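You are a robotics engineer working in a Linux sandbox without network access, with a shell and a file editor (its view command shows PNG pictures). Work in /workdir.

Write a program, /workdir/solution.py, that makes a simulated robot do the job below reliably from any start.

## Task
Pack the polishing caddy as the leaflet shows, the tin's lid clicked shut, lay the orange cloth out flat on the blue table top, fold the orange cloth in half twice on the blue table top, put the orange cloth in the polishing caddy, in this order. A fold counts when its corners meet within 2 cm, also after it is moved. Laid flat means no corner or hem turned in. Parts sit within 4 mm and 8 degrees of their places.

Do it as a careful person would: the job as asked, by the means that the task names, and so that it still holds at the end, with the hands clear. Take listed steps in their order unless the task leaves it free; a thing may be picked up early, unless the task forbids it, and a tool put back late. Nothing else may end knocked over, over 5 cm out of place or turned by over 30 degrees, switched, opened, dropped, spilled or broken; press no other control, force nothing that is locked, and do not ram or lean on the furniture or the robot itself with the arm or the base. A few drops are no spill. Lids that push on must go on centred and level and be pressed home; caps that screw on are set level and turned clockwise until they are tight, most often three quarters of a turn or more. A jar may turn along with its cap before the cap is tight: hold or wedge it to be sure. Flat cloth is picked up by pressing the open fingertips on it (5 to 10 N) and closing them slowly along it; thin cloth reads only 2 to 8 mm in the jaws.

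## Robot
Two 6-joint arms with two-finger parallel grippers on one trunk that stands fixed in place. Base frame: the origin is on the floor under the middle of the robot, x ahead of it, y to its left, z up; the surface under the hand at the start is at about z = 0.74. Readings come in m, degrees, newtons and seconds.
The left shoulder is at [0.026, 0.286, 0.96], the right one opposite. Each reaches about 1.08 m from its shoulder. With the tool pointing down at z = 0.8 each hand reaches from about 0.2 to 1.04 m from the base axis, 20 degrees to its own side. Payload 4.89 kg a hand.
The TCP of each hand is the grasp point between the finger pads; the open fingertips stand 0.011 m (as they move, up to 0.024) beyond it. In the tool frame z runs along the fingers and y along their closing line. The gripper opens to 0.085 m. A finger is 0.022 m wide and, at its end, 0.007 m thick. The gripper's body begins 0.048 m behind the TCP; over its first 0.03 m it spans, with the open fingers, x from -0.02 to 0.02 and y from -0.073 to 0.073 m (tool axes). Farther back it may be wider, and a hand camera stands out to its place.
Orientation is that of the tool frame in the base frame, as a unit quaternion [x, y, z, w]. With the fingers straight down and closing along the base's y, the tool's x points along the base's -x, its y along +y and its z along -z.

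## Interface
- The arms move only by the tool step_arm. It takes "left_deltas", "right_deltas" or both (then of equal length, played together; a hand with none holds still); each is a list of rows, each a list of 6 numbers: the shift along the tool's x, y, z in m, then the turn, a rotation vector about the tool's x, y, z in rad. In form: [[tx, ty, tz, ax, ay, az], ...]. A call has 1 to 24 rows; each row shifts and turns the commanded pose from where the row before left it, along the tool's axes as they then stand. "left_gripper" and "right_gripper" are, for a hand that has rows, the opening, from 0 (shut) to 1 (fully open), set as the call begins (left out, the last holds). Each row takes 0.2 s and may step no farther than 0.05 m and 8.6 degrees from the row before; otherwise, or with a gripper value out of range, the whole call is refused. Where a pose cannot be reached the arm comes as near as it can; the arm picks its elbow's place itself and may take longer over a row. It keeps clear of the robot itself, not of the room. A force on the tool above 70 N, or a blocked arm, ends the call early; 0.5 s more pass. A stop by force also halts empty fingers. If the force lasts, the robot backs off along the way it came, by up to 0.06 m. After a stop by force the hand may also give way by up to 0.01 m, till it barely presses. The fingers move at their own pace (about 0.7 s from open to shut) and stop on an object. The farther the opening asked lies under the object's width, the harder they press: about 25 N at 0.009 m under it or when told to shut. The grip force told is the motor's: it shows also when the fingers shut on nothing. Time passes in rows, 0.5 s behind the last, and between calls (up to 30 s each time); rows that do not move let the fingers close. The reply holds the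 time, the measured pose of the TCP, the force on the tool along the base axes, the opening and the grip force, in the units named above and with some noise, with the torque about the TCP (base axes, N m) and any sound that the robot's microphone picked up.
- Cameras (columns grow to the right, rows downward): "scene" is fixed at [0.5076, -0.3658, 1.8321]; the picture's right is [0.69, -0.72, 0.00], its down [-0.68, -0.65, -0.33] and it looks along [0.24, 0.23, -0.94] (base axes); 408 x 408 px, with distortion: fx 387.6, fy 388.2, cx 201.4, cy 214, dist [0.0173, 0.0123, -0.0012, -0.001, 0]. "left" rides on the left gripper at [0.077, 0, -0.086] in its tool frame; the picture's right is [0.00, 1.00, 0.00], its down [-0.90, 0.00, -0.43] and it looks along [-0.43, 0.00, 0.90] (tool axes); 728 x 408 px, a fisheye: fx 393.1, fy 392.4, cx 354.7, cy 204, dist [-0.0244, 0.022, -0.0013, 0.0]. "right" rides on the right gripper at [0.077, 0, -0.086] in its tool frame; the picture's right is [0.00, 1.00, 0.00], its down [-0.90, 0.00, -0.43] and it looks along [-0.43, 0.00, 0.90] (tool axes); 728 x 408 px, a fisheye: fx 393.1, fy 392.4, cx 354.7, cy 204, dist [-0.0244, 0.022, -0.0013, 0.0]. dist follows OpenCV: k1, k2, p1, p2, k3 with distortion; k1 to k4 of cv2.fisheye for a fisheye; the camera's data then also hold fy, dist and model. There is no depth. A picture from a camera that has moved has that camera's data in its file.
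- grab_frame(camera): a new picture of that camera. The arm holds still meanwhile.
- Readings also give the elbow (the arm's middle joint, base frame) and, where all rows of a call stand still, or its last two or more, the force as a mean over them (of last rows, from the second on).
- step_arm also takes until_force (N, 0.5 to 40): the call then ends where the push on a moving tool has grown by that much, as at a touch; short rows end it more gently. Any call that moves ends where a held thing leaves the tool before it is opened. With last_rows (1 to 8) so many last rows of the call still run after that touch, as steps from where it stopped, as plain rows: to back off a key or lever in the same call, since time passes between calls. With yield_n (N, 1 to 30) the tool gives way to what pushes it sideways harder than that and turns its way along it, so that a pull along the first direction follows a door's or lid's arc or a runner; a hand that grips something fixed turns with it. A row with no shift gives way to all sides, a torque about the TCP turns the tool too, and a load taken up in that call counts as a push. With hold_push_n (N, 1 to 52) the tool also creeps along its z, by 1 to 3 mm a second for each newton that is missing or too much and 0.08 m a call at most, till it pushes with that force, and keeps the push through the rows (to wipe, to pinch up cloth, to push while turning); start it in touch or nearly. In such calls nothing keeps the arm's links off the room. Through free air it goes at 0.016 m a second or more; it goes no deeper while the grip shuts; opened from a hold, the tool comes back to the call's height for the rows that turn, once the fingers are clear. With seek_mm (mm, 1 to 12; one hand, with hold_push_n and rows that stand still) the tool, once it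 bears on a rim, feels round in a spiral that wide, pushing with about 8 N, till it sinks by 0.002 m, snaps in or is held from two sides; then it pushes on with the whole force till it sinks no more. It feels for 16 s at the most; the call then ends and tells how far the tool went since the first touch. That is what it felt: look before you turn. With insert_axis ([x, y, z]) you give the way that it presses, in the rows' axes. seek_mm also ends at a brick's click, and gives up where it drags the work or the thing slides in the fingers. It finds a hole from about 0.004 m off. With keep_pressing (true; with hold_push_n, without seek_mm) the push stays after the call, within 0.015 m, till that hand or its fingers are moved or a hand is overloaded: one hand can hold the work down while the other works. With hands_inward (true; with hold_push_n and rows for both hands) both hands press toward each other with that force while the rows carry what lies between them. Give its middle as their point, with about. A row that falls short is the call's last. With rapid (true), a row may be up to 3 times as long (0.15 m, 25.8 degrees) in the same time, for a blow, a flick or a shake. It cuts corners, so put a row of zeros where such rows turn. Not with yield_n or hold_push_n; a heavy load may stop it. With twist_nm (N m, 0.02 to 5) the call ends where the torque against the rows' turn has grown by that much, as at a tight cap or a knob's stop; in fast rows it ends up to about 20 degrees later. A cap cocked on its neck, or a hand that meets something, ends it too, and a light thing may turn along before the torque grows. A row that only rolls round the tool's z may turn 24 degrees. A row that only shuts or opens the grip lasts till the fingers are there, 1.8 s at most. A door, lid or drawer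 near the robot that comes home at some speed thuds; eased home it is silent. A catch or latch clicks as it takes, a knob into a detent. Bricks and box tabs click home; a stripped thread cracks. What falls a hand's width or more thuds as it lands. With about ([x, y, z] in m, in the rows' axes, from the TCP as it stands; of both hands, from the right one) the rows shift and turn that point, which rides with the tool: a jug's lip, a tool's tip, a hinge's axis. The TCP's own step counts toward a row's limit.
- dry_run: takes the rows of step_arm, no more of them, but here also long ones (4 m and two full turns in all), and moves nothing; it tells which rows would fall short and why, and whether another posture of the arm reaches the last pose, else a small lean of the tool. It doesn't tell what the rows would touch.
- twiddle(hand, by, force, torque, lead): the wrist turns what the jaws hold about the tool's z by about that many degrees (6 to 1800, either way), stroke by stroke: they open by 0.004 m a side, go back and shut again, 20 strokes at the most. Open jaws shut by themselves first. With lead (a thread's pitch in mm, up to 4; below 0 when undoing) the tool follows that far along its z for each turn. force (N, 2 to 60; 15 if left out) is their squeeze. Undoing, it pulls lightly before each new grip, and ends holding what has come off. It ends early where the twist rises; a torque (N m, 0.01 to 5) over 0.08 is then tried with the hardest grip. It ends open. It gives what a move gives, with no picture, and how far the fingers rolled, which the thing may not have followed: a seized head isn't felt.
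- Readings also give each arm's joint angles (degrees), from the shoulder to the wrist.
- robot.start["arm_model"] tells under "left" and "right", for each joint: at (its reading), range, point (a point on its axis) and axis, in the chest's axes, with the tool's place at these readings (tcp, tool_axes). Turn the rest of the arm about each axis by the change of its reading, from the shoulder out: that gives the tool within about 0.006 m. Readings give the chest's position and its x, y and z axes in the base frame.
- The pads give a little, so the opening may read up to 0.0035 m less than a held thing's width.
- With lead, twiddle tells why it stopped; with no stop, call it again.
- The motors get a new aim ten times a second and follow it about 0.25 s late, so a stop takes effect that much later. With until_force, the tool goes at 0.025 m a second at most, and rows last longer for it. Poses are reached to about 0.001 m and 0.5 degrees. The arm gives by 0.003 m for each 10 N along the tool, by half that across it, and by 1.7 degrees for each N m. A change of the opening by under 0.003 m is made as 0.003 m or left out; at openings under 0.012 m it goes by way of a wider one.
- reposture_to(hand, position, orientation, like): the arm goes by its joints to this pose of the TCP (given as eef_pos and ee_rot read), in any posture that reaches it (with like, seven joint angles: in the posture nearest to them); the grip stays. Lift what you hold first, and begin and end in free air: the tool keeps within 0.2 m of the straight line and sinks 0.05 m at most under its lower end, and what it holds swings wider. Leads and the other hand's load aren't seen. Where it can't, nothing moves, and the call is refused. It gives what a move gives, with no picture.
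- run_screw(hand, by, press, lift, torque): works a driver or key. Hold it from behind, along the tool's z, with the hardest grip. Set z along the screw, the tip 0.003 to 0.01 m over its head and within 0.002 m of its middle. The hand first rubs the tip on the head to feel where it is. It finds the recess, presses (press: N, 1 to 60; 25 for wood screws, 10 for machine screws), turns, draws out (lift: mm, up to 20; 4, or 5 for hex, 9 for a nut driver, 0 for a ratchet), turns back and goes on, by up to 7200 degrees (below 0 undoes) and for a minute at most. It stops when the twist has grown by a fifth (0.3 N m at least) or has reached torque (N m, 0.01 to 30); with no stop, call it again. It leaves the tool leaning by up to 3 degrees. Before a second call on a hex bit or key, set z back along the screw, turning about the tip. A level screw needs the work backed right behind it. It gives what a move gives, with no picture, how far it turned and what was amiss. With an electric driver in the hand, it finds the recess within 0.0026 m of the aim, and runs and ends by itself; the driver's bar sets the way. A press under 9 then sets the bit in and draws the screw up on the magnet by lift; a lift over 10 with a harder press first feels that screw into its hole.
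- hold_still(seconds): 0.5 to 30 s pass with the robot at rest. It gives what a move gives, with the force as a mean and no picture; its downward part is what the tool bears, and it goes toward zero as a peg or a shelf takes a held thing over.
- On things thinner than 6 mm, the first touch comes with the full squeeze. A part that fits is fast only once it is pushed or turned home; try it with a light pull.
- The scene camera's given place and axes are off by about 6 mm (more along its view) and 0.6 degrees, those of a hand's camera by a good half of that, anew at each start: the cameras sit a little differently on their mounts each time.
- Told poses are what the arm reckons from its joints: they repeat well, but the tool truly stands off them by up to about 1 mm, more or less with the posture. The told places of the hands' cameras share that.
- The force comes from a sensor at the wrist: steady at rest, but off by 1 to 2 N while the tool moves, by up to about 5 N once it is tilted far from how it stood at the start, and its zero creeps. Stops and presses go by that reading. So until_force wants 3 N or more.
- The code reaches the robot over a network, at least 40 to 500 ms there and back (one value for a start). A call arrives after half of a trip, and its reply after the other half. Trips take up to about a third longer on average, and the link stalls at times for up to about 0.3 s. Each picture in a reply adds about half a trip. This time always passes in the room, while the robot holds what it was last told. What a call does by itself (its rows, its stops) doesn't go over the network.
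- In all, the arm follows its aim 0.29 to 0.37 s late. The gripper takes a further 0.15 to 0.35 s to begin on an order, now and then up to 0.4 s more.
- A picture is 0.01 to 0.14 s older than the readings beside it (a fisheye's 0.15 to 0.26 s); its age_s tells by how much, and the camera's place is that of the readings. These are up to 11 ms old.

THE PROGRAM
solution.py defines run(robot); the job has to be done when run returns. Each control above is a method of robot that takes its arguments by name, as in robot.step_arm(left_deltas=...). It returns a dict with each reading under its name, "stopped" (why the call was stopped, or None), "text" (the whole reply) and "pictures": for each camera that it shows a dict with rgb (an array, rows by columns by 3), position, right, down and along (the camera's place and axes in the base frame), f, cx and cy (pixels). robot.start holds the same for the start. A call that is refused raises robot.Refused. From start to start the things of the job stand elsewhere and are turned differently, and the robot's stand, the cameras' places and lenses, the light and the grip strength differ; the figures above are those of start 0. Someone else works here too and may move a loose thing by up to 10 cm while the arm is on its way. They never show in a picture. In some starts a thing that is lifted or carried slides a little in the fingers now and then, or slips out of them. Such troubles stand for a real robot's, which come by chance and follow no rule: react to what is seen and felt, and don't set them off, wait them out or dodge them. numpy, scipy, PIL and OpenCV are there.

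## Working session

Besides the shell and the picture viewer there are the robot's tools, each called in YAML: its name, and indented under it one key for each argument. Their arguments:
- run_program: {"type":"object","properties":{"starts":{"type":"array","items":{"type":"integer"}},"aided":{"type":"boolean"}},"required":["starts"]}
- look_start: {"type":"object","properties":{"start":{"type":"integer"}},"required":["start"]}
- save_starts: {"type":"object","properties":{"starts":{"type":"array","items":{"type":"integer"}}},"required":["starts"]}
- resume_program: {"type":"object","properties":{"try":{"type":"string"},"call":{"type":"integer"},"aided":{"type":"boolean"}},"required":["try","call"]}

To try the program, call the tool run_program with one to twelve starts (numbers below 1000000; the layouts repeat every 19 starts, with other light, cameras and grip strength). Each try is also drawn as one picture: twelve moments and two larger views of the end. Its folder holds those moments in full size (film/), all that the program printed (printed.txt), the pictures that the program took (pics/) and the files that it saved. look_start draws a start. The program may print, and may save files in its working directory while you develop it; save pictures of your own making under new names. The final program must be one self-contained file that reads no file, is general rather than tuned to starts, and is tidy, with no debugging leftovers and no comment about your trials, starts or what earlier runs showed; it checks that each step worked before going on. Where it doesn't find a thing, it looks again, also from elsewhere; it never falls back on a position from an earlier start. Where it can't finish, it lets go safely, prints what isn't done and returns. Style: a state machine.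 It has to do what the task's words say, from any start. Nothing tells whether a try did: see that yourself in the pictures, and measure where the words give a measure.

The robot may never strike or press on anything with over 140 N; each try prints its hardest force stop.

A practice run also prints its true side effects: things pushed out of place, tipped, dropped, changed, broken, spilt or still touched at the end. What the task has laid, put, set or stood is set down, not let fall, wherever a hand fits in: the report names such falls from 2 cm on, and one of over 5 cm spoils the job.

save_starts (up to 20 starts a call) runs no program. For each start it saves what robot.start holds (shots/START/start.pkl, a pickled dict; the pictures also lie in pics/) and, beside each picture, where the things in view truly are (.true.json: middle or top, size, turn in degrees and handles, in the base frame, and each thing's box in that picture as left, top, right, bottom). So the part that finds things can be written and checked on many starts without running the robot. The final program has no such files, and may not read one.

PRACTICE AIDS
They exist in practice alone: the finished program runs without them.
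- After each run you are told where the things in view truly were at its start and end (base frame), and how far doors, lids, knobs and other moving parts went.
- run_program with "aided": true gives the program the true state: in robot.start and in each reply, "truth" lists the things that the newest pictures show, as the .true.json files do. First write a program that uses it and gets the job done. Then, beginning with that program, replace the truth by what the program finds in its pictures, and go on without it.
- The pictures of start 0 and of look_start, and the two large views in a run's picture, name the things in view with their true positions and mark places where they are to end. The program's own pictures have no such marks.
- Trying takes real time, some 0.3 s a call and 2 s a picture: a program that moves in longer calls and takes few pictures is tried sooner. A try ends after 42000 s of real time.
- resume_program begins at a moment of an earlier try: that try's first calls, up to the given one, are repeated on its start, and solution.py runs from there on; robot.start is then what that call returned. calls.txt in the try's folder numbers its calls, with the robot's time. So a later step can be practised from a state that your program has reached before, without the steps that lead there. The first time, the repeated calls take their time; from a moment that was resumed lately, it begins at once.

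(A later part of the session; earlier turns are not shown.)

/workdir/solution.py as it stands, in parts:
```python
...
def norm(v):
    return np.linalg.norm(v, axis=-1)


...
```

run_program:
  starts: [336,337,338,339,340,341,342,343,344,345,346,347]
  aided: false

```text
start 336: the program ran to its end; ended at 437 s after 268 calls; force stops 0; side effects: none; picture: runs/046_start336/film.png
truly, at the start (base frame, m): polishing caddy middle [0.762, -0.334, 0.755], turned -9.0 degrees; wax tin middle [0.588, 0.237, 0.757], turned 126.0 degrees; polish bottle middle [0.523, 0.318, 0.788], turned -29.0 degrees; tire shine bottle middle [0.583, 0.318, 0.783], turned 179.0 degrees; glass cleaner bottle middle [0.834, 0.385, 0.778], turned -22.0 degrees; wax tin lid middle [0.768, 0.252, 0.746], turned 103.0 degrees; orange cloth middle [0.683, 0.058, 0.743], its own corners [[0.535, 0.156, 0.741], [0.59, -0.147, 0.747], [0.655, 0.147, 0.742], [0.838, 0.206, 0.741]], 64% lying open; blue table top top [0.86, -0.02, 0.74], turned -90.0 degrees; polishing caddy top [0.757, -0.368, 0.744], turned -9.0 degrees
truly, at the end (base frame, m): polishing caddy middle [0.762, -0.334, 0.755], turned -9.0 degrees; wax tin middle [0.712, -0.219, 0.761], turned 127.0 degrees; polish bottle middle [0.769, -0.229, 0.792], turned -29.0 degrees; tire shine bottle middle [0.82, -0.237, 0.787], turned 149.0 degrees; glass cleaner bottle middle [0.865, -0.244, 0.782], turned -48.0 degrees; wax tin lid middle [0.712, -0.219, 0.775], turned 102.0 degrees; orange cloth middle [0.756, -0.359, 0.749], its own corners [[0.694, -0.274, 0.751], [0.691, -0.273, 0.749], [0.691, -0.273, 0.747], [0.695, -0.272, 0.746]], 27% lying open; blue table top top [0.86, -0.02,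 0.74], turned -90.0 degrees; polishing caddy top [0.757, -0.368, 0.744], turned -9.0 degrees
The job is done.

start 337: the program ran to its end; ended at 488 s after 285 calls; force stops 0; side effects: none; picture: runs/046_start337/film.png
truly, at the start (base frame, m): polishing caddy middle [0.635, -0.522, 0.755], turned -17.0 degrees; wax tin middle [0.928, 0.146, 0.757], turned -17.0 degrees; polish bottle middle [0.833, 0.165, 0.788], turned -128.0 degrees; tire shine bottle middle [0.808, 0.301, 0.783], turned 19.0 degrees; glass cleaner bottle middle [0.501, 0.132, 0.778], turned -75.0 degrees; wax tin lid middle [0.624, 0.15, 0.746], turned 179.0 degrees; orange cloth middle [0.637, -0.061, 0.743], its own corners [[0.5, 0.052, 0.741], [0.525, -0.255, 0.747], [0.619, 0.031, 0.742], [0.807, 0.071, 0.741]], 63% lying open; blue table top top [0.86, -0.12, 0.74], turned -90.0 degrees; polishing caddy top [0.625, -0.554, 0.744], turned -17.0 degrees
truly, at the end (base frame, m): polishing caddy middle [0.635, -0.522, 0.755], turned -17.0 degrees; wax tin middle [0.599, -0.4, 0.761], turned -32.0 degrees; polish bottle middle [0.656, -0.419, 0.792], turned -145.0 degrees; tire shine bottle middle [0.703, -0.432, 0.787], turned -11.0 degrees; glass cleaner bottle middle [0.747, -0.446, 0.782], turned -75.0 degrees; wax tin lid middle [0.599, -0.4, 0.775], turned -165.0 degrees; orange cloth middle [0.619, -0.552, 0.749], its own corners [[0.563, -0.461, 0.749], [0.563, -0.46, 0.748], [0.567, -0.458, 0.747], [0.569, -0.461, 0.745]], 27% lying open; blue table top top [0.86, -0.12, 0.74], turned -90.0 degrees; polishing caddy top [0.625, -0.554, 0.744], turned -17.0 degrees
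The job is done.

start 338: the program ran to its end; ended at 520 s after 303 calls; force stops 0; side effects: none; picture: runs/046_start338/film.png
truly, at the start (base frame, m): polishing caddy middle [0.714, -0.299, 0.755], turned -33.0 degrees; wax tin middle [0.68, 0.371, 0.757], turned -176.0 degrees; polish bottle middle [0.56, 0.315, 0.788], turned 171.0 degrees; tire shine bottle middle [0.588, 0.258, 0.783], turned -162.0 degrees; glass cleaner bottle middle [0.602, 0.377, 0.778], turned 162.0 degrees; wax tin lid middle [0.748, 0.492, 0.746], turned 10.0 degrees; orange cloth middle [0.682, 0.105, 0.743], its own corners [[0.541, 0.211, 0.741], [0.579, -0.094, 0.747], [0.66, 0.196, 0.742], [0.846, 0.244, 0.741]], 64% lying open; blue table top top [0.81, 0.03, 0.74], turned -90.0 degrees; polishing caddy top [0.695, -0.328, 0.744], turned -33.0 degrees
truly, at the end (base frame, m): polishing caddy middle [0.715, -0.298, 0.755], turned -33.0 degrees; wax tin middle [0.715, -0.172, 0.761], turned -142.0 degrees; polish bottle middle [0.764, -0.206, 0.792], turned 81.0 degrees; tire shine bottle middle [0.807, -0.233, 0.787], turned -176.0 degrees; glass cleaner bottle middle [0.844, -0.257, 0.782], turned -167.0 degrees; wax tin lid middle [0.715, -0.172, 0.775], turned 25.0 degrees; orange cloth middle [0.692, -0.326, 0.749], its own corners [[0.662, -0.224, 0.749], [0.664, -0.218, 0.747], [0.671, -0.221, 0.747], [0.674, -0.225, 0.745]], 27% lying open; blue table top top [0.81, 0.03, 0.74], turned -90.0 degrees; polishing caddy top [0.696, -0.327, 0.744], turned -33.0 degrees
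The job is done.

start 339: the program ran to its end; ended at 535 s after 288 calls; force stops 0; side effects: none; picture: runs/046_start339/film.png
truly, at the start (base frame, m): polishing caddy middle [0.788, -0.352, 0.755], turned 21.0 degrees; wax tin middle [0.74, 0.288, 0.757], turned -71.0 degrees; polish bottle middle [0.84, 0.262, 0.788], turned -67.0 degrees; tire shine bottle middle [0.957, 0.225, 0.783], turned 150.0 degrees; glass cleaner bottle middle [0.621, 0.373, 0.778], turned 99.0 degrees; wax tin lid middle [0.595, 0.231, 0.746], turned -145.0 degrees; orange cloth middle [0.658, 0.02, 0.743], its own corners [[0.52, 0.133, 0.741], [0.546, -0.174, 0.747], [0.639, 0.113, 0.742], [0.828, 0.153, 0.741]], 64% lying open; blue table top top [0.86, -0.02, 0.74], turned -90.0 degrees; polishing caddy top [0.801, -0.383, 0.744], turned 21.0 degrees
truly, at the end (base frame, m): polishing caddy middle [0.789, -0.352, 0.755], turned 21.0 degrees; wax tin middle [0.687, -0.28, 0.761], turned -160.0 degrees; polish bottle middle [0.743, -0.257, 0.792], turned -96.0 degrees; tire shine bottle middle [0.791, -0.238, 0.787], turned 121.0 degrees; glass cleaner bottle middle [0.832, -0.222, 0.782], turned -81.0 degrees; wax tin lid middle [0.687, -0.28, 0.775], turned 139.0 degrees; orange cloth middle [0.799, -0.38, 0.749], its own corners [[0.7, -0.338, 0.75], [0.696, -0.34, 0.748], [0.704, -0.335, 0.747], [0.707, -0.334, 0.745]], 27% lying open; blue table top top [0.86, -0.02, 0.74], turned -90.0 degrees; polishing caddy top [0.801, -0.383, 0.744], turned 21.0 degrees
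The job is done.

start 340: the program ran to its end; ended at 534 s after 269 calls; force stops 0; side effects: none; picture: runs/046_start340/film.png
truly, at the start (base frame, m): polishing caddy middle [0.699, -0.494, 0.755], turned 166.0 degrees; wax tin middle [0.484, 0.134, 0.757], turned -130.0 degrees; polish bottle middle [0.674, 0.169, 0.788], turned 68.0 degrees; tire shine bottle middle [0.613, 0.214, 0.783], turned -73.0 degrees; glass cleaner bottle middle [0.533, 0.36, 0.778], turned -32.0 degrees; wax tin lid middle [0.886, 0.215, 0.746], turned 127.0 degrees; orange cloth middle [0.671, -0.03, 0.743], its own corners [[0.524, 0.069, 0.741], [0.577, -0.234, 0.747], [0.644, 0.06, 0.742], [0.828, 0.117, 0.741]], 64% lying open; blue table top top [0.81, -0.07, 0.74], turned -90.0 degrees; polishing caddy top [0.707, -0.46, 0.744], turned 166.0 degrees
truly, at the end (base frame, m): polishing caddy middle [0.699, -0.492, 0.755], turned 167.0 degrees; wax tin middle [0.745, -0.609, 0.761], turned -69.0 degrees; polish bottle middle [0.684, -0.597, 0.792], turned 69.0 degrees; tire shine bottle middle [0.636, -0.585, 0.787], turned -72.0 degrees; glass cleaner bottle middle [0.59, -0.575, 0.782], turned -47.0 degrees; wax tin lid middle [0.745, -0.609, 0.775], turned 158.0 degrees; orange cloth middle [0.712, -0.463, 0.75], its own corners [[0.643, -0.377, 0.75], [0.639, -0.376, 0.745], [0.653, -0.377, 0.747], [0.654, -0.38, 0.745]], 26% lying open; blue table top top [0.81, -0.07, 0.74], turned -90.0 degrees; polishing caddy top [0.707, -0.459, 0.744], turned 167.0 degrees
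The job is done.

start 341: the program ran to its end; ended at 507 s after 298 calls; force stops 0; side effects: none; picture: runs/046_start341/film.png
truly, at the start (base frame, m): polishing caddy middle [0.67, -0.4, 0.755], turned -25.0 degrees; wax tin middle [0.701, 0.392, 0.757], turned -87.0 degrees; polish bottle middle [0.714, 0.211, 0.788], turned 151.0 degrees; tire shine bottle middle [0.928, 0.166, 0.783], turned 119.0 degrees; glass cleaner bottle middle [0.861, 0.141, 0.778], turned 24.0 degrees; wax tin lid middle [0.64, 0.298, 0.746], turned -39.0 degrees; orange cloth middle [0.632, -0.019, 0.743], its own corners [[0.487, 0.082, 0.741], [0.536, -0.222, 0.747], [0.606, 0.072, 0.742], [0.791, 0.125, 0.741]], 64% lying open; blue table top top [0.81, -0.07, 0.74], turned -90.0 degrees; polishing caddy top [0.656, -0.431, 0.744], turned -25.0 degrees
truly, at the end (base frame, m): polishing caddy middle [0.67, -0.399, 0.755], turned -25.0 degrees; wax tin middle [0.652, -0.274, 0.761], turned -71.0 degrees; polish bottle middle [0.704, -0.3, 0.792], turned 136.0 degrees; tire shine bottle middle [0.751, -0.32, 0.787], turned 103.0 degrees; glass cleaner bottle middle [0.793, -0.34, 0.782], turned 128.0 degrees; wax tin lid middle [0.652, -0.274, 0.775], turned 6.0 degrees; orange cloth middle [0.656, -0.433, 0.749], its own corners [[0.613, -0.34, 0.75], [0.611, -0.336, 0.749], [0.612, -0.332, 0.747], [0.612, -0.335, 0.745]], 28% lying open; blue table top top [0.81, -0.07, 0.74], turned -90.0 degrees; polishing caddy top [0.656, -0.43, 0.744], turned -25.0 degrees
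The job is done.

start 342: the program ran to its end; ended at 484 s after 272 calls; force stops 0; side effects: none; picture: runs/046_start342/film.png
truly, at the start (base frame, m): polishing caddy middle [0.774, -0.425, 0.755], turned 73.0 degrees; wax tin middle [0.716, 0.205, 0.757], turned 72.0 degrees; polish bottle middle [0.591, 0.156, 0.788], turned 44.0 degrees; tire shine bottle middle [0.856, 0.298, 0.783], turned 56.0 degrees; glass cleaner bottle middle [0.691, 0.088, 0.778], turned -173.0 degrees; wax tin lid middle [0.939, 0.092, 0.746], turned -137.0 degrees; orange cloth middle [0.732, -0.069, 0.743], its own corners [[0.587, 0.032, 0.741], [0.636, -0.272, 0.747], [0.706, 0.022, 0.742], [0.891, 0.075, 0.741]], 64% lying open; blue table top top [0.91, -0.12, 0.74], turned -90.0 degrees; polishing caddy top [0.807, -0.435, 0.744], turned 73.0 degrees; caddy leaflet middle [1.064, -0.284, 0.873], turned -88.0 degrees
truly, at the end (base frame, m): polishing caddy middle [0.775, -0.425, 0.755], turned 73.0 degrees; wax tin middle [0.656, -0.46, 0.761], turned 72.0 degrees; polish bottle middle [0.671, -0.403, 0.792], turned 74.0 degrees; tire shine bottle middle [0.686, -0.355, 0.787], turned 115.0 degrees; glass cleaner bottle middle [0.701, -0.313, 0.782], turned -158.0 degrees; wax tin lid middle [0.656, -0.46, 0.775], turned -152.0 degrees; orange cloth middle [0.811, -0.441, 0.748], its own corners [[0.894, -0.374, 0.75], [0.893, -0.372, 0.748], [0.894, -0.371, 0.747], [0.895, -0.375, 0.745]], 27% lying open; blue table top top [0.91, -0.12, 0.74], turned -90.0 degrees; polishing caddy top [0.807, -0.435, 0.744], turned 73.0 degrees
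The job is done.

start 343: the program ran to its end; ended at 563 s after 313 calls; force stops 0; side effects: none; picture: runs/046_start343/film.png
truly, at the start (base frame, m): polishing caddy middle [0.699, -0.376, 0.755], turned 5.0 degrees; wax tin middle [0.526, 0.289, 0.757], turned -88.0 degrees; polish bottle middle [0.538, 0.153, 0.788], turned -120.0 degrees; tire shine bottle middle [0.725, 0.394, 0.783], turned -28.0 degrees; glass cleaner bottle middle [0.89, 0.328, 0.778], turned 91.0 degrees; wax tin lid middle [0.708, 0.239, 0.746], turned -127.0 degrees; orange cloth middle [0.615, -0.025, 0.743], its own corners [[0.468, 0.075, 0.741], [0.521, -0.228, 0.747], [0.588, 0.065, 0.742], [0.772, 0.122, 0.741]], 64% lying open; blue table top top [0.86, -0.07, 0.74], turned -90.0 degrees; polishing caddy top [0.702, -0.41, 0.744], turned 5.0 degrees; caddy leaflet middle [1.004, -0.389, 0.873], turned -108.0 degrees
truly, at the end (base frame, m): polishing caddy middle [0.699, -0.377, 0.755], turned 5.0 degrees; wax tin middle [0.619, -0.281, 0.761], turned -30.0 degrees; polish bottle middle [0.68, -0.273, 0.792], turned -135.0 degrees; tire shine bottle middle [0.729, -0.269, 0.787], turned -42.0 degrees; glass cleaner bottle middle [0.775, -0.264, 0.782], turned 63.0 degrees; wax tin lid middle [0.619, -0.281, 0.775], turned 144.0 degrees; orange cloth middle [0.696, -0.412, 0.748], its own corners [[0.618, -0.342, 0.75], [0.614, -0.34, 0.749], [0.614, -0.341, 0.747], [0.616, -0.342, 0.745]], 26% lying open; blue table top top [0.86, -0.07, 0.74], turned -90.0 degrees; polishing caddy top [0.702, -0.411, 0.744], turned 5.0 degrees
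The job is done.

start 344: the program ran to its end; ended at 478 s after 277 calls; force stops 0; side effects: none; picture: runs/046_start344/film.png
truly, at the start (base frame, m): polishing caddy middle [0.623, -0.321, 0.755], turned 49.0 degrees; wax tin middle [0.487, 0.24, 0.757], turned -153.0 degrees; polish bottle middle [0.779, 0.235, 0.788], turned -23.0 degrees; tire shine bottle middle [0.774, 0.176, 0.783], turned 100.0 degrees; glass cleaner bottle middle [0.606, 0.449, 0.778], turned 156.0 degrees; wax tin lid middle [0.381, 0.307, 0.746], turned 125.0 degrees; orange cloth middle [0.532, 0.081, 0.743], its own corners [[0.387, 0.182, 0.741], [0.436, -0.122, 0.747], [0.506, 0.172, 0.742], [0.691, 0.225, 0.741]], 64% lying open; blue table top top [0.71, 0.03, 0.74], turned -90.0 degrees; polishing caddy top [0.649, -0.343, 0.744], turned 49.0 degrees; caddy leaflet middle [0.975, -0.158, 0.873], turned -91.0 degrees
truly, at the end (base frame, m): polishing caddy middle [0.623, -0.321, 0.755], turned 49.0 degrees; wax tin middle [0.5, -0.305, 0.761], turned 163.0 degrees; polish bottle middle [0.537, -0.26, 0.792], turned -68.0 degrees; tire shine bottle middle [0.571, -0.221, 0.787], turned -20.0 degrees; glass cleaner bottle middle [0.602, -0.189, 0.782], turned 171.0 degrees; wax tin lid middle [0.5, -0.305, 0.775], turned 81.0 degrees; orange cloth middle [0.646, -0.349, 0.748], its own corners [[0.538, -0.348, 0.749], [0.538, -0.351, 0.748], [0.539, -0.35, 0.747], [0.541, -0.347, 0.745]], 27% lying open; blue table top top [0.71, 0.03, 0.74], turned -90.0 degrees; polishing caddy top [0.648, -0.344, 0.744], turned 49.0 degrees
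The job is done.

start 345: the program ran to its end; ended at 548 s after 308 calls; force stops 0; side effects: none; picture: runs/046_start345/film.png
truly, at the start (base frame, m): polishing caddy middle [0.593, -0.405, 0.755], turned -18.0 degrees; wax tin middle [0.592, 0.236, 0.757], turned -125.0 degrees; polish bottle middle [0.66, 0.149, 0.788], turned 153.0 degrees; tire shine bottle middle [0.724, 0.155, 0.783], turned -27.0 degrees; glass cleaner bottle middle [0.583, 0.358, 0.778], turned -3.0 degrees; wax tin lid middle [0.749, 0.342, 0.746], turned 26.0 degrees; orange cloth middle [0.582, -0.019, 0.743], its own corners [[0.437, 0.082, 0.741], [0.486, -0.222, 0.747], [0.556, 0.072, 0.742], [0.741, 0.125, 0.741]], 64% lying open; blue table top top [0.76, -0.07, 0.74], turned -90.0 degrees; polishing caddy top [0.582, -0.438, 0.744], turned -18.0 degrees; caddy leaflet middle [0.902, -0.336, 0.873], turned -86.0 degrees
truly, at the end (base frame, m): polishing caddy middle [0.593, -0.405, 0.755], turned -18.0 degrees; wax tin middle [0.56, -0.283, 0.761], turned -69.0 degrees; polish bottle middle [0.617, -0.302, 0.792], turned 153.0 degrees; tire shine bottle middle [0.665, -0.319, 0.787], turned -41.0 degrees; glass cleaner bottle middle [0.707, -0.332, 0.782], turned -63.0 degrees; wax tin lid middle [0.56, -0.283, 0.775], turned 58.0 degrees; orange cloth middle [0.58, -0.434, 0.748], its own corners [[0.529, -0.345, 0.75], [0.524, -0.343, 0.748], [0.522, -0.34, 0.747], [0.524, -0.343, 0.745]], 28% lying open; blue table top top [0.76, -0.07, 0.74], turned -90.0 degrees; polishing caddy top [0.582, -0.437, 0.744], turned -18.0 degrees; caddy leaflet middle [0.902, -0.336, 0.873], turned -86.0 degrees
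insert failed: stopped in row 7 (right hand): the held thing left the tool; the commanded pose is now the measured one
The job is done.

start 346: the program ran to its end; ended at 525 s after 289 calls; force stops 0; side effects: none; picture: runs/046_start346/film.png
truly, at the start (base frame, m): polishing caddy middle [0.63, -0.284, 0.755], turned 142.0 degrees; wax tin middle [0.527, 0.323, 0.757], turned -117.0 degrees; polish bottle middle [0.567, 0.542, 0.788], turned -83.0 degrees; tire shine bottle middle [0.745, 0.13, 0.783], turned -78.0 degrees; glass cleaner bottle middle [0.505, 0.425, 0.778], turned -67.0 degrees; wax tin lid middle [0.742, 0.356, 0.746], turned -139.0 degrees; orange cloth middle [0.488, 0.151, 0.743], its own corners [[0.342, 0.252, 0.741], [0.392, -0.051, 0.747], [0.462, 0.242, 0.742], [0.647, 0.297, 0.741]], 64% lying open; blue table top top [0.71, 0.08, 0.74], turned -90.0 degrees; polishing caddy top [0.651, -0.257, 0.744], turned 142.0 degrees
truly, at the end (base frame, m): polishing caddy middle [0.63, -0.284, 0.755], turned 142.0 degrees; wax tin middle [0.621, -0.409, 0.761], turned -103.0 degrees; polish bottle middle [0.573, -0.371, 0.792], turned -131.0 degrees; tire shine bottle middle [0.533, -0.339, 0.787], turned -109.0 degrees; glass cleaner bottle middle [0.496, -0.312, 0.782], turned -116.0 degrees; wax tin lid middle [0.621, -0.409, 0.775], turned -124.0 degrees; orange cloth middle [0.655, -0.252, 0.748], its own corners [[0.623, -0.153, 0.75], [0.621, -0.15, 0.748], [0.623, -0.147, 0.747], [0.625, -0.149, 0.745]], 28% lying open; blue table top top [0.71, 0.08, 0.74], turned -90.0 degrees; polishing caddy top [0.651, -0.257, 0.744], turned 142.0 degrees
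The job is done.

start 347: the program ran to its end; ended at 453 s after 270 calls; force stops 0; side effects: none; picture: runs/046_start347/film.png
truly, at the start (base frame, m): polishing caddy middle [0.564, -0.453, 0.755], turned 170.0 degrees; wax tin middle [0.753, 0.336, 0.757], turned 64.0 degrees; polish bottle middle [0.593, 0.206, 0.788], turned -119.0 degrees; tire shine bottle middle [0.58, 0.375, 0.783], turned 3.0 degrees; glass cleaner bottle middle [0.614, 0.322, 0.778], turned -44.0 degrees; wax tin lid middle [0.416, 0.161, 0.746], turned -5.0 degrees; orange cloth middle [0.522, -0.012, 0.743], its own corners [[0.38, 0.095, 0.741], [0.417, -0.21, 0.747], [0.5, 0.079, 0.742], [0.686, 0.126, 0.741]], 64% lying open; blue table top top [0.76, -0.07, 0.74], turned -90.0 degrees; polishing caddy top [0.57, -0.419, 0.744], turned 170.0 degrees; caddy leaflet middle [0.857, -0.389, 0.873], turned -82.0 degrees
truly, at the end (base frame, m): polishing caddy middle [0.564, -0.452, 0.755], turned 170.0 degrees; wax tin middle [0.616, -0.566, 0.761], turned 91.0 degrees; polish bottle middle [0.556, -0.558, 0.792], turned -110.0 degrees; tire shine bottle middle [0.506, -0.549, 0.787], turned -71.0 degrees; glass cleaner bottle middle [0.462, -0.541, 0.782], turned -71.0 degrees; wax tin lid middle [0.616, -0.566, 0.775], turned -5.0 degrees; orange cloth middle [0.573, -0.419, 0.749], its own corners [[0.508, -0.333, 0.75], [0.501, -0.332, 0.746], [0.511, -0.331, 0.747], [0.515, -0.334, 0.745]], 27% lying open; blue table top top [0.76, -0.07, 0.74], turned -90.0 degrees; polishing caddy top [0.57, -0.419, 0.744], turned 170.0 degrees; caddy leaflet middle [0.857, -0.389, 0.873], turned -82.0 degrees
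The job is done.
```

```bash
cd /workdir && cat > tmp/chk46.py <<'EOF'
import numpy as np
from itertools import combinations
D = {
336: ([0.762,-0.334],-9,[[0.712,-0.219],[0.769,-0.229],[0.82,-0.237],[0.865,-0.244]],[[0.694,-0.274,0.751],[0.691,-0.273,0.749],[0.691,-0.273,0.747],[0.695,-0.272,0.746]],[0.756,-0.359]),
337: ([0.635,-0.522],-17,[[0.599,-0.4],[0.656,-0.419],[0.703,-0.432],[0.747,-0.446]],[[0.563,-0.461,0.749],[0.563,-0.46,0.748],[0.567,-0.458,0.747],[0.569,-0.461,0.745]],[0.619,-0.552]),
338: ([0.715,-0.298],-33,[[0.715,-0.172],[0.764,-0.206],[0.807,-0.233],[0.844,-0.257]],[[0.662,-0.224,0.749],[0.664,-0.218,0.747],[0.671,-0.221,0.747],[0.674,-0.225,0.745]],[0.692,-0.326]),
339: ([0.789,-0.352],21,[[0.687,-0.28],[0.743,-0.257],[0.791,-0.238],[0.832,-0.222]],[[0.7,-0.338,0.75],[0.696,-0.34,0.748],[0.704,-0.335,0.747],[0.707,-0.334,0.745]],[0.799,-0.38]),
340: ([0.699,-0.492],167,[[0.745,-0.609],[0.684,-0.597],[0.636,-0.585],[0.59,-0.575]],[[0.643,-0.377,0.75],[0.639,-0.376,0.745],[0.653,-0.377,0.747],[0.654,-0.38,0.745]],[0.712,-0.463]),
341: ([0.67,-0.399],-25,[[0.652,-0.274],[0.704,-0.3],[0.751,-0.32],[0.793,-0.34]],[[0.613,-0.34,0.75],[0.611,-0.336,0.749],[0.612,-0.332,0.747],[0.612,-0.335,0.745]],[0.656,-0.433]),
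342: ([0.775,-0.425],73,[[0.656,-0.46],[0.671,-0.403],[0.686,-0.355],[0.701,-0.313]],[[0.894,-0.374,0.75],[0.893,-0.372,0.748],[0.894,-0.371,0.747],[0.895,-0.375,0.745]],[0.811,-0.441]),
343: ([0.699,-0.377],5,[[0.619,-0.281],[0.68,-0.273],[0.729,-0.269],[0.775,-0.264]],[[0.618,-0.342,0.75],[0.614,-0.34,0.749],[0.614,-0.341,0.747],[0.616,-0.342,0.745]],[0.696,-0.412]),
344: ([0.623,-0.321],49,[[0.5,-0.305],[0.537,-0.26],[0.571,-0.221],[0.602,-0.189]],[[0.538,-0.348,0.749],[0.538,-0.351,0.748],[0.539,-0.35,0.747],[0.541,-0.347,0.745]],[0.646,-0.349]),
345: ([0.593,-0.405],-18,[[0.56,-0.283],[0.617,-0.302],[0.665,-0.319],[0.707,-0.332]],[[0.529,-0.345,0.75],[0.524,-0.343,0.748],[0.522,-0.34,0.747],[0.524,-0.343,0.745]],[0.58,-0.434]),
346: ([0.63,-0.284],142,[[0.621,-0.409],[0.573,-0.371],[0.533,-0.339],[0.496,-0.312]],[[0.623,-0.153,0.75],[0.621,-0.15,0.748],[0.623,-0.147,0.747],[0.625,-0.149,0.745]],[0.655,-0.252]),
347: ([0.564,-0.452],170,[[0.616,-0.566],[0.556,-0.558],[0.506,-0.549],[0.462,-0.541]],[[0.508,-0.333,0.75],[0.501,-0.332,0.746],[0.511,-0.331,0.747],[0.515,-0.334,0.745]],[0.573,-0.419]),
}
W = np.array([[-.07,.1055],[-.01,.1055],[.041,.1055],[.0865,.1055]])
for s,(c,yaw,parts,cor,mid) in D.items():
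    a=np.radians(yaw); R=np.array([[np.cos(a),-np.sin(a)],[np.sin(a),np.cos(a)]])
    loc=(np.array(parts)-c)@R
    cor=np.array(cor)
    g={f"{i}{j}":float(round(1000*np.linalg.norm(cor[i]-cor[j]),1)) for i,j in combinations(range(4),2)}
    print(s,"wells",np.round(1000*np.linalg.norm(loc-W,axis=1),1),"max gap",max(g.values()),"cloth mid",np.round(1000*((np.array(mid)-c)@R-[0,-.035])))
EOF
python3 tmp/chk46.py; python3 tmp/ovu.py 046 tmp/chk46.py; cp tmp/m.png tmp/end46.png; python3 tmp/ovu.py 046 tmp/chk46.py -3; cp tmp/m.png tmp/f2_46.png; for s in $(seq 336 347); do echo $s $(grep -ci snap runs/046_start$s/calls.txt) $(cat runs/046_start$s/printed.txt | tr '\n' '|'); done
```

```text
336 wells [2.6 0.9 1.3 1.3] max gap 5.5 cloth mid [-2.  9.]
337 wells [0.7 0.9 2.3 1.6] max gap 7.2 cloth mid [-7.  2.]
338 wells [1.4 1.9 1.2 1.1] max gap 12.7 cloth mid [-4. -1.]
339 wells [1.8 1.1 1.7 0.5] max gap 12.9 cloth mid [-1.  5.]
340 wells [2.2 1.  0.9 1. ] max gap 15.5 cloth mid [-6.  4.]
341 wells [0.9 1.7 1.  0.1] max gap 8.6 cloth mid [ 2. -2.]
342 wells [2.6 0.7 0.1 2.2] max gap 5.2 cloth mid [-5. -4.]
343 wells [3.2 0.3 1.8 1. ] max gap 5.4 cloth mid [-6.  0.]
344 wells [2.6 0.7 0.7 3.1] max gap 5.8 cloth mid [-6. -1.]
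345 wells [1.  1.  1.7 1.1] max gap 9.1 cloth mid [-3.  3.]
346 wells [1.5 2.3 2.9 2.1] max gap 6.7 cloth mid [ 0. -6.]
347 wells [2.5 0.6 0.7 1.5] max gap 14.2 cloth mid [-3.  1.]
336 0 The job is done.|
337 0 The job is done.|
338 0 The job is done.|
339 0 The job is done.|
340 0 The job is done.|
341 0 The job is done.|
342 0 The job is done.|
343 0 The job is done.|
344 0 The job is done.|
345 0 insert failed: stopped in row 7 (right hand): the held thing left the tool; the commanded pose is now the measured one|The job is done.|
346 0 The job is done.|
347 0 The job is done.|
```

View /workdir/tmp/end46.png

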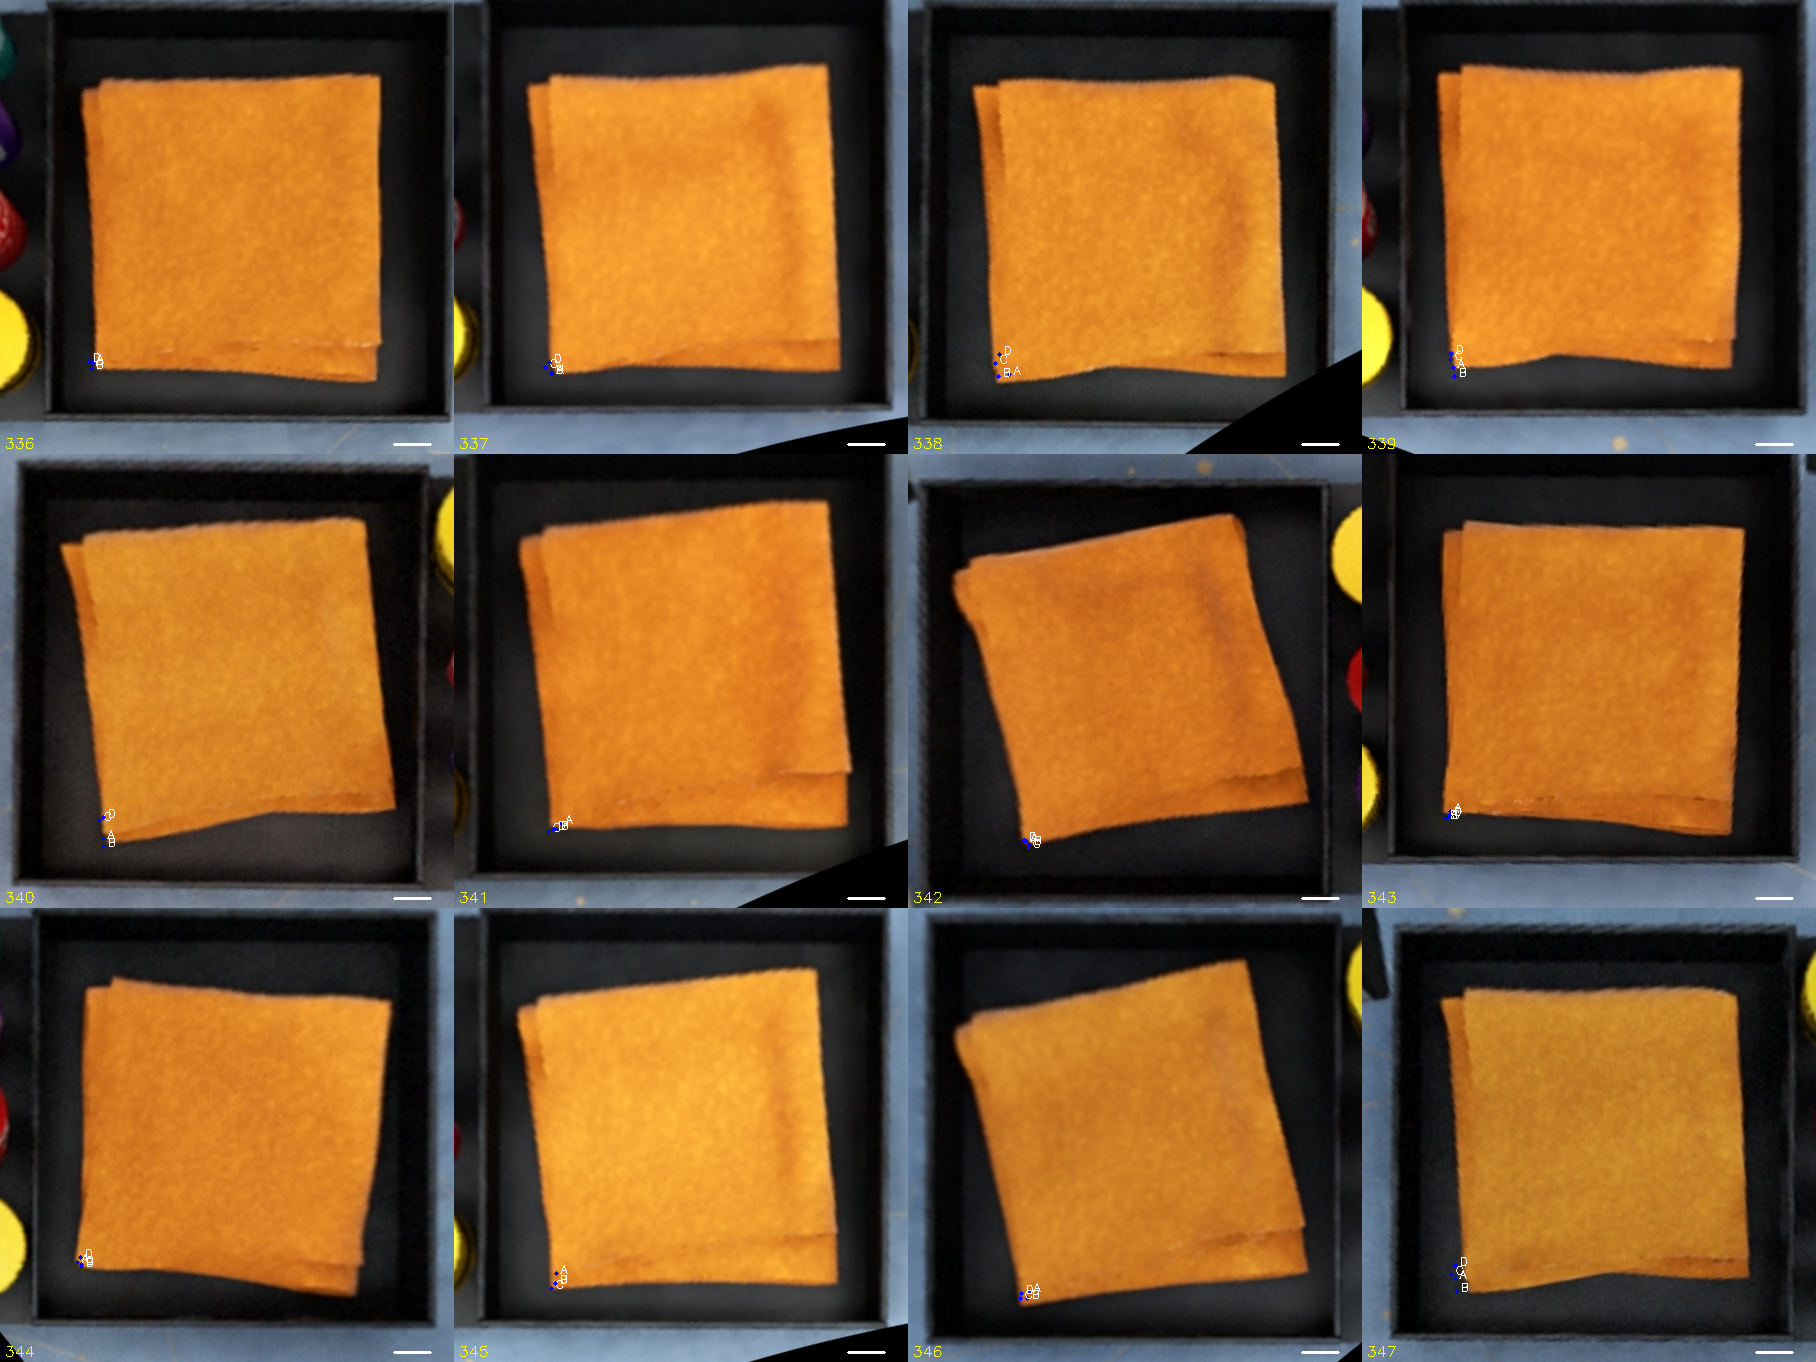

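```bash
cd /workdir && cmp solution.py tmp/solution_046.py && ls runs/046_start345 runs/046_start345/film && head -5 runs/046_start345/calls.txt && grep -n "snap\|click" src/packing.py src/motion.py src/job.py; grep -n -i "left the tool\|heard\|thud" runs/046_start3*/calls.txt | head -20; cat src/job.py
```

```text
runs/046_start345:
calls.txt
film
film.png
pics
printed.txt
solution.py

runs/046_start345/film:
00_0s.png
01_26s.png
02_54s.png
03_85s.png
04_109s.png
05_137s.png
06_173s.png
07_219s.png
08_277s.png
09_366s.png
10_453s.png
11_548s.png
1 1.4 s step_arm
2 2.6 s hold_still
3 2.9 s grab_frame
4 4.3 s hold_still
5 4.5 s grab_frame
src/packing.py:262:        arms.clicked &= name != LID
src/packing.py:320:            if high < 0.0045 or name == LID and arms.clicked:
src/packing.py:341:        if name == LID and not self.arms.clicked:
src/packing.py:347:        """Presses the middle of the lid with the shut fingertips till it clicks."""
src/packing.py:358:            if arms.clicked:
src/packing.py:361:        raise Trouble("the lid did not click")
src/motion.py:202:        self.clicked = False
src/motion.py:206:        self.clicked |= bool(re.search("heard:.*(snap|click)", reply["text"]))


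# ---------------------------------------------------------------- the whole job

MOST_STEPS, MOST_TROUBLES = 90, 10


class Job(Packing, Folding):
    """The state machine: each state is a method that returns the name of the next one, or None at the end."""

    def __init__(self, robot):
        super().__init__(robot)
        self.troubles, self.checks, self.stowed = 0, 0, False

    def let_everything_go(self):
        """Lowers what the hands hold till it rests, opens them and takes them up."""
        arms = self.arms
        for hand in HANDS:
            if self.grip is not None and hand == self.plan.hand or 0.001 < arms.width(hand) < 0.012:
                arms.nudge([hand], Z * min(0.0, TABLE + 0.012 - tip_of(arms.aim[hand])[2]), until_force=4, step=0.02)
        self.grip = None
        for hand in HANDS:
            arms.stay([hand], grip=min(FULL, arms.width(hand) + 0.025))
        for hand in HANDS:
            arms.move({hand: raised(arms.aim[hand], CRUISE)}, step=0.025)

    def recover(self):
        """Frees the hands after a step has failed, so that the work can go on from a new look at the table."""
        self.arms.rest()
        if self.grip is not None and not self.still_holding():
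            self.scene.parts.pop(self.name)
            self.grip = None
        if self.grip is not None and self.troubles % 3:
            return "set_down"
        self.let_everything_go()
        return "survey"

    def check_all(self):
        """Looks into the caddy, from more sides if need be, to see that everything is in its place."""
        scene, views, seen = self.scene, [], {TIN}
        self.checks += 1
        self.park("left")
        for yaw in (0, 70, -70):
            self.hop({"right": overlook(scene.caddy, 0.34, yaw)})
            views.append(self.look("right"))
            bare = copy(views[-1])
            bare.hide_colour("cloth")
            scene.update_caddy([bare])
            seen |= {name for name in PARTS if name not in seen and sure(fit_seat(views[-1:], scene.caddy, name), 0.65)}
            cloth = find_cloth(views, scene.caddy)
            scene.cloth = cloth or scene.cloth
            self.stowed = bool(cloth and has_shape(cloth, PACKET) and scene.in_tray(cloth.corners, 0.012))
            if self.stowed and len(seen) == len(PARTS):
                break
        scene.packed = [name for name in scene.packed if name in seen]
        return "fetch" if scene.loose() and self.checks < 3 else None

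    def undone(self):
        tasks = {f"the {name} is not in its place": name in self.scene.packed for name in PARTS}
        tasks.update({"the cloth is not laid flat": self.shape is not None, "the cloth is not folded twice": self.shape == PACKET,
                      "the cloth does not lie folded in the caddy": self.stowed})
        return [task for task, done in tasks.items() if not done]

    def run(self):
        state = "survey"
        for _ in range(MOST_STEPS):
            try:
                state = getattr(self, state)()
            except Exception as trouble:
                print(f"{state} failed: {trouble}")
                state, self.troubles = "recover", self.troubles + 1
            if state is None or self.troubles > MOST_TROUBLES:
                break
        try:
            if state is not None:
                self.let_everything_go()
            self.park(*HANDS)
        except (Trouble, self.robot.Refused) as trouble:
            print(f"The hands are not parked: {trouble}")
        print("Not done: " + "; ".join(self.undone()) + "." if self.undone() else "The job is done.")


def run(robot):
    Job(robot).run()
```

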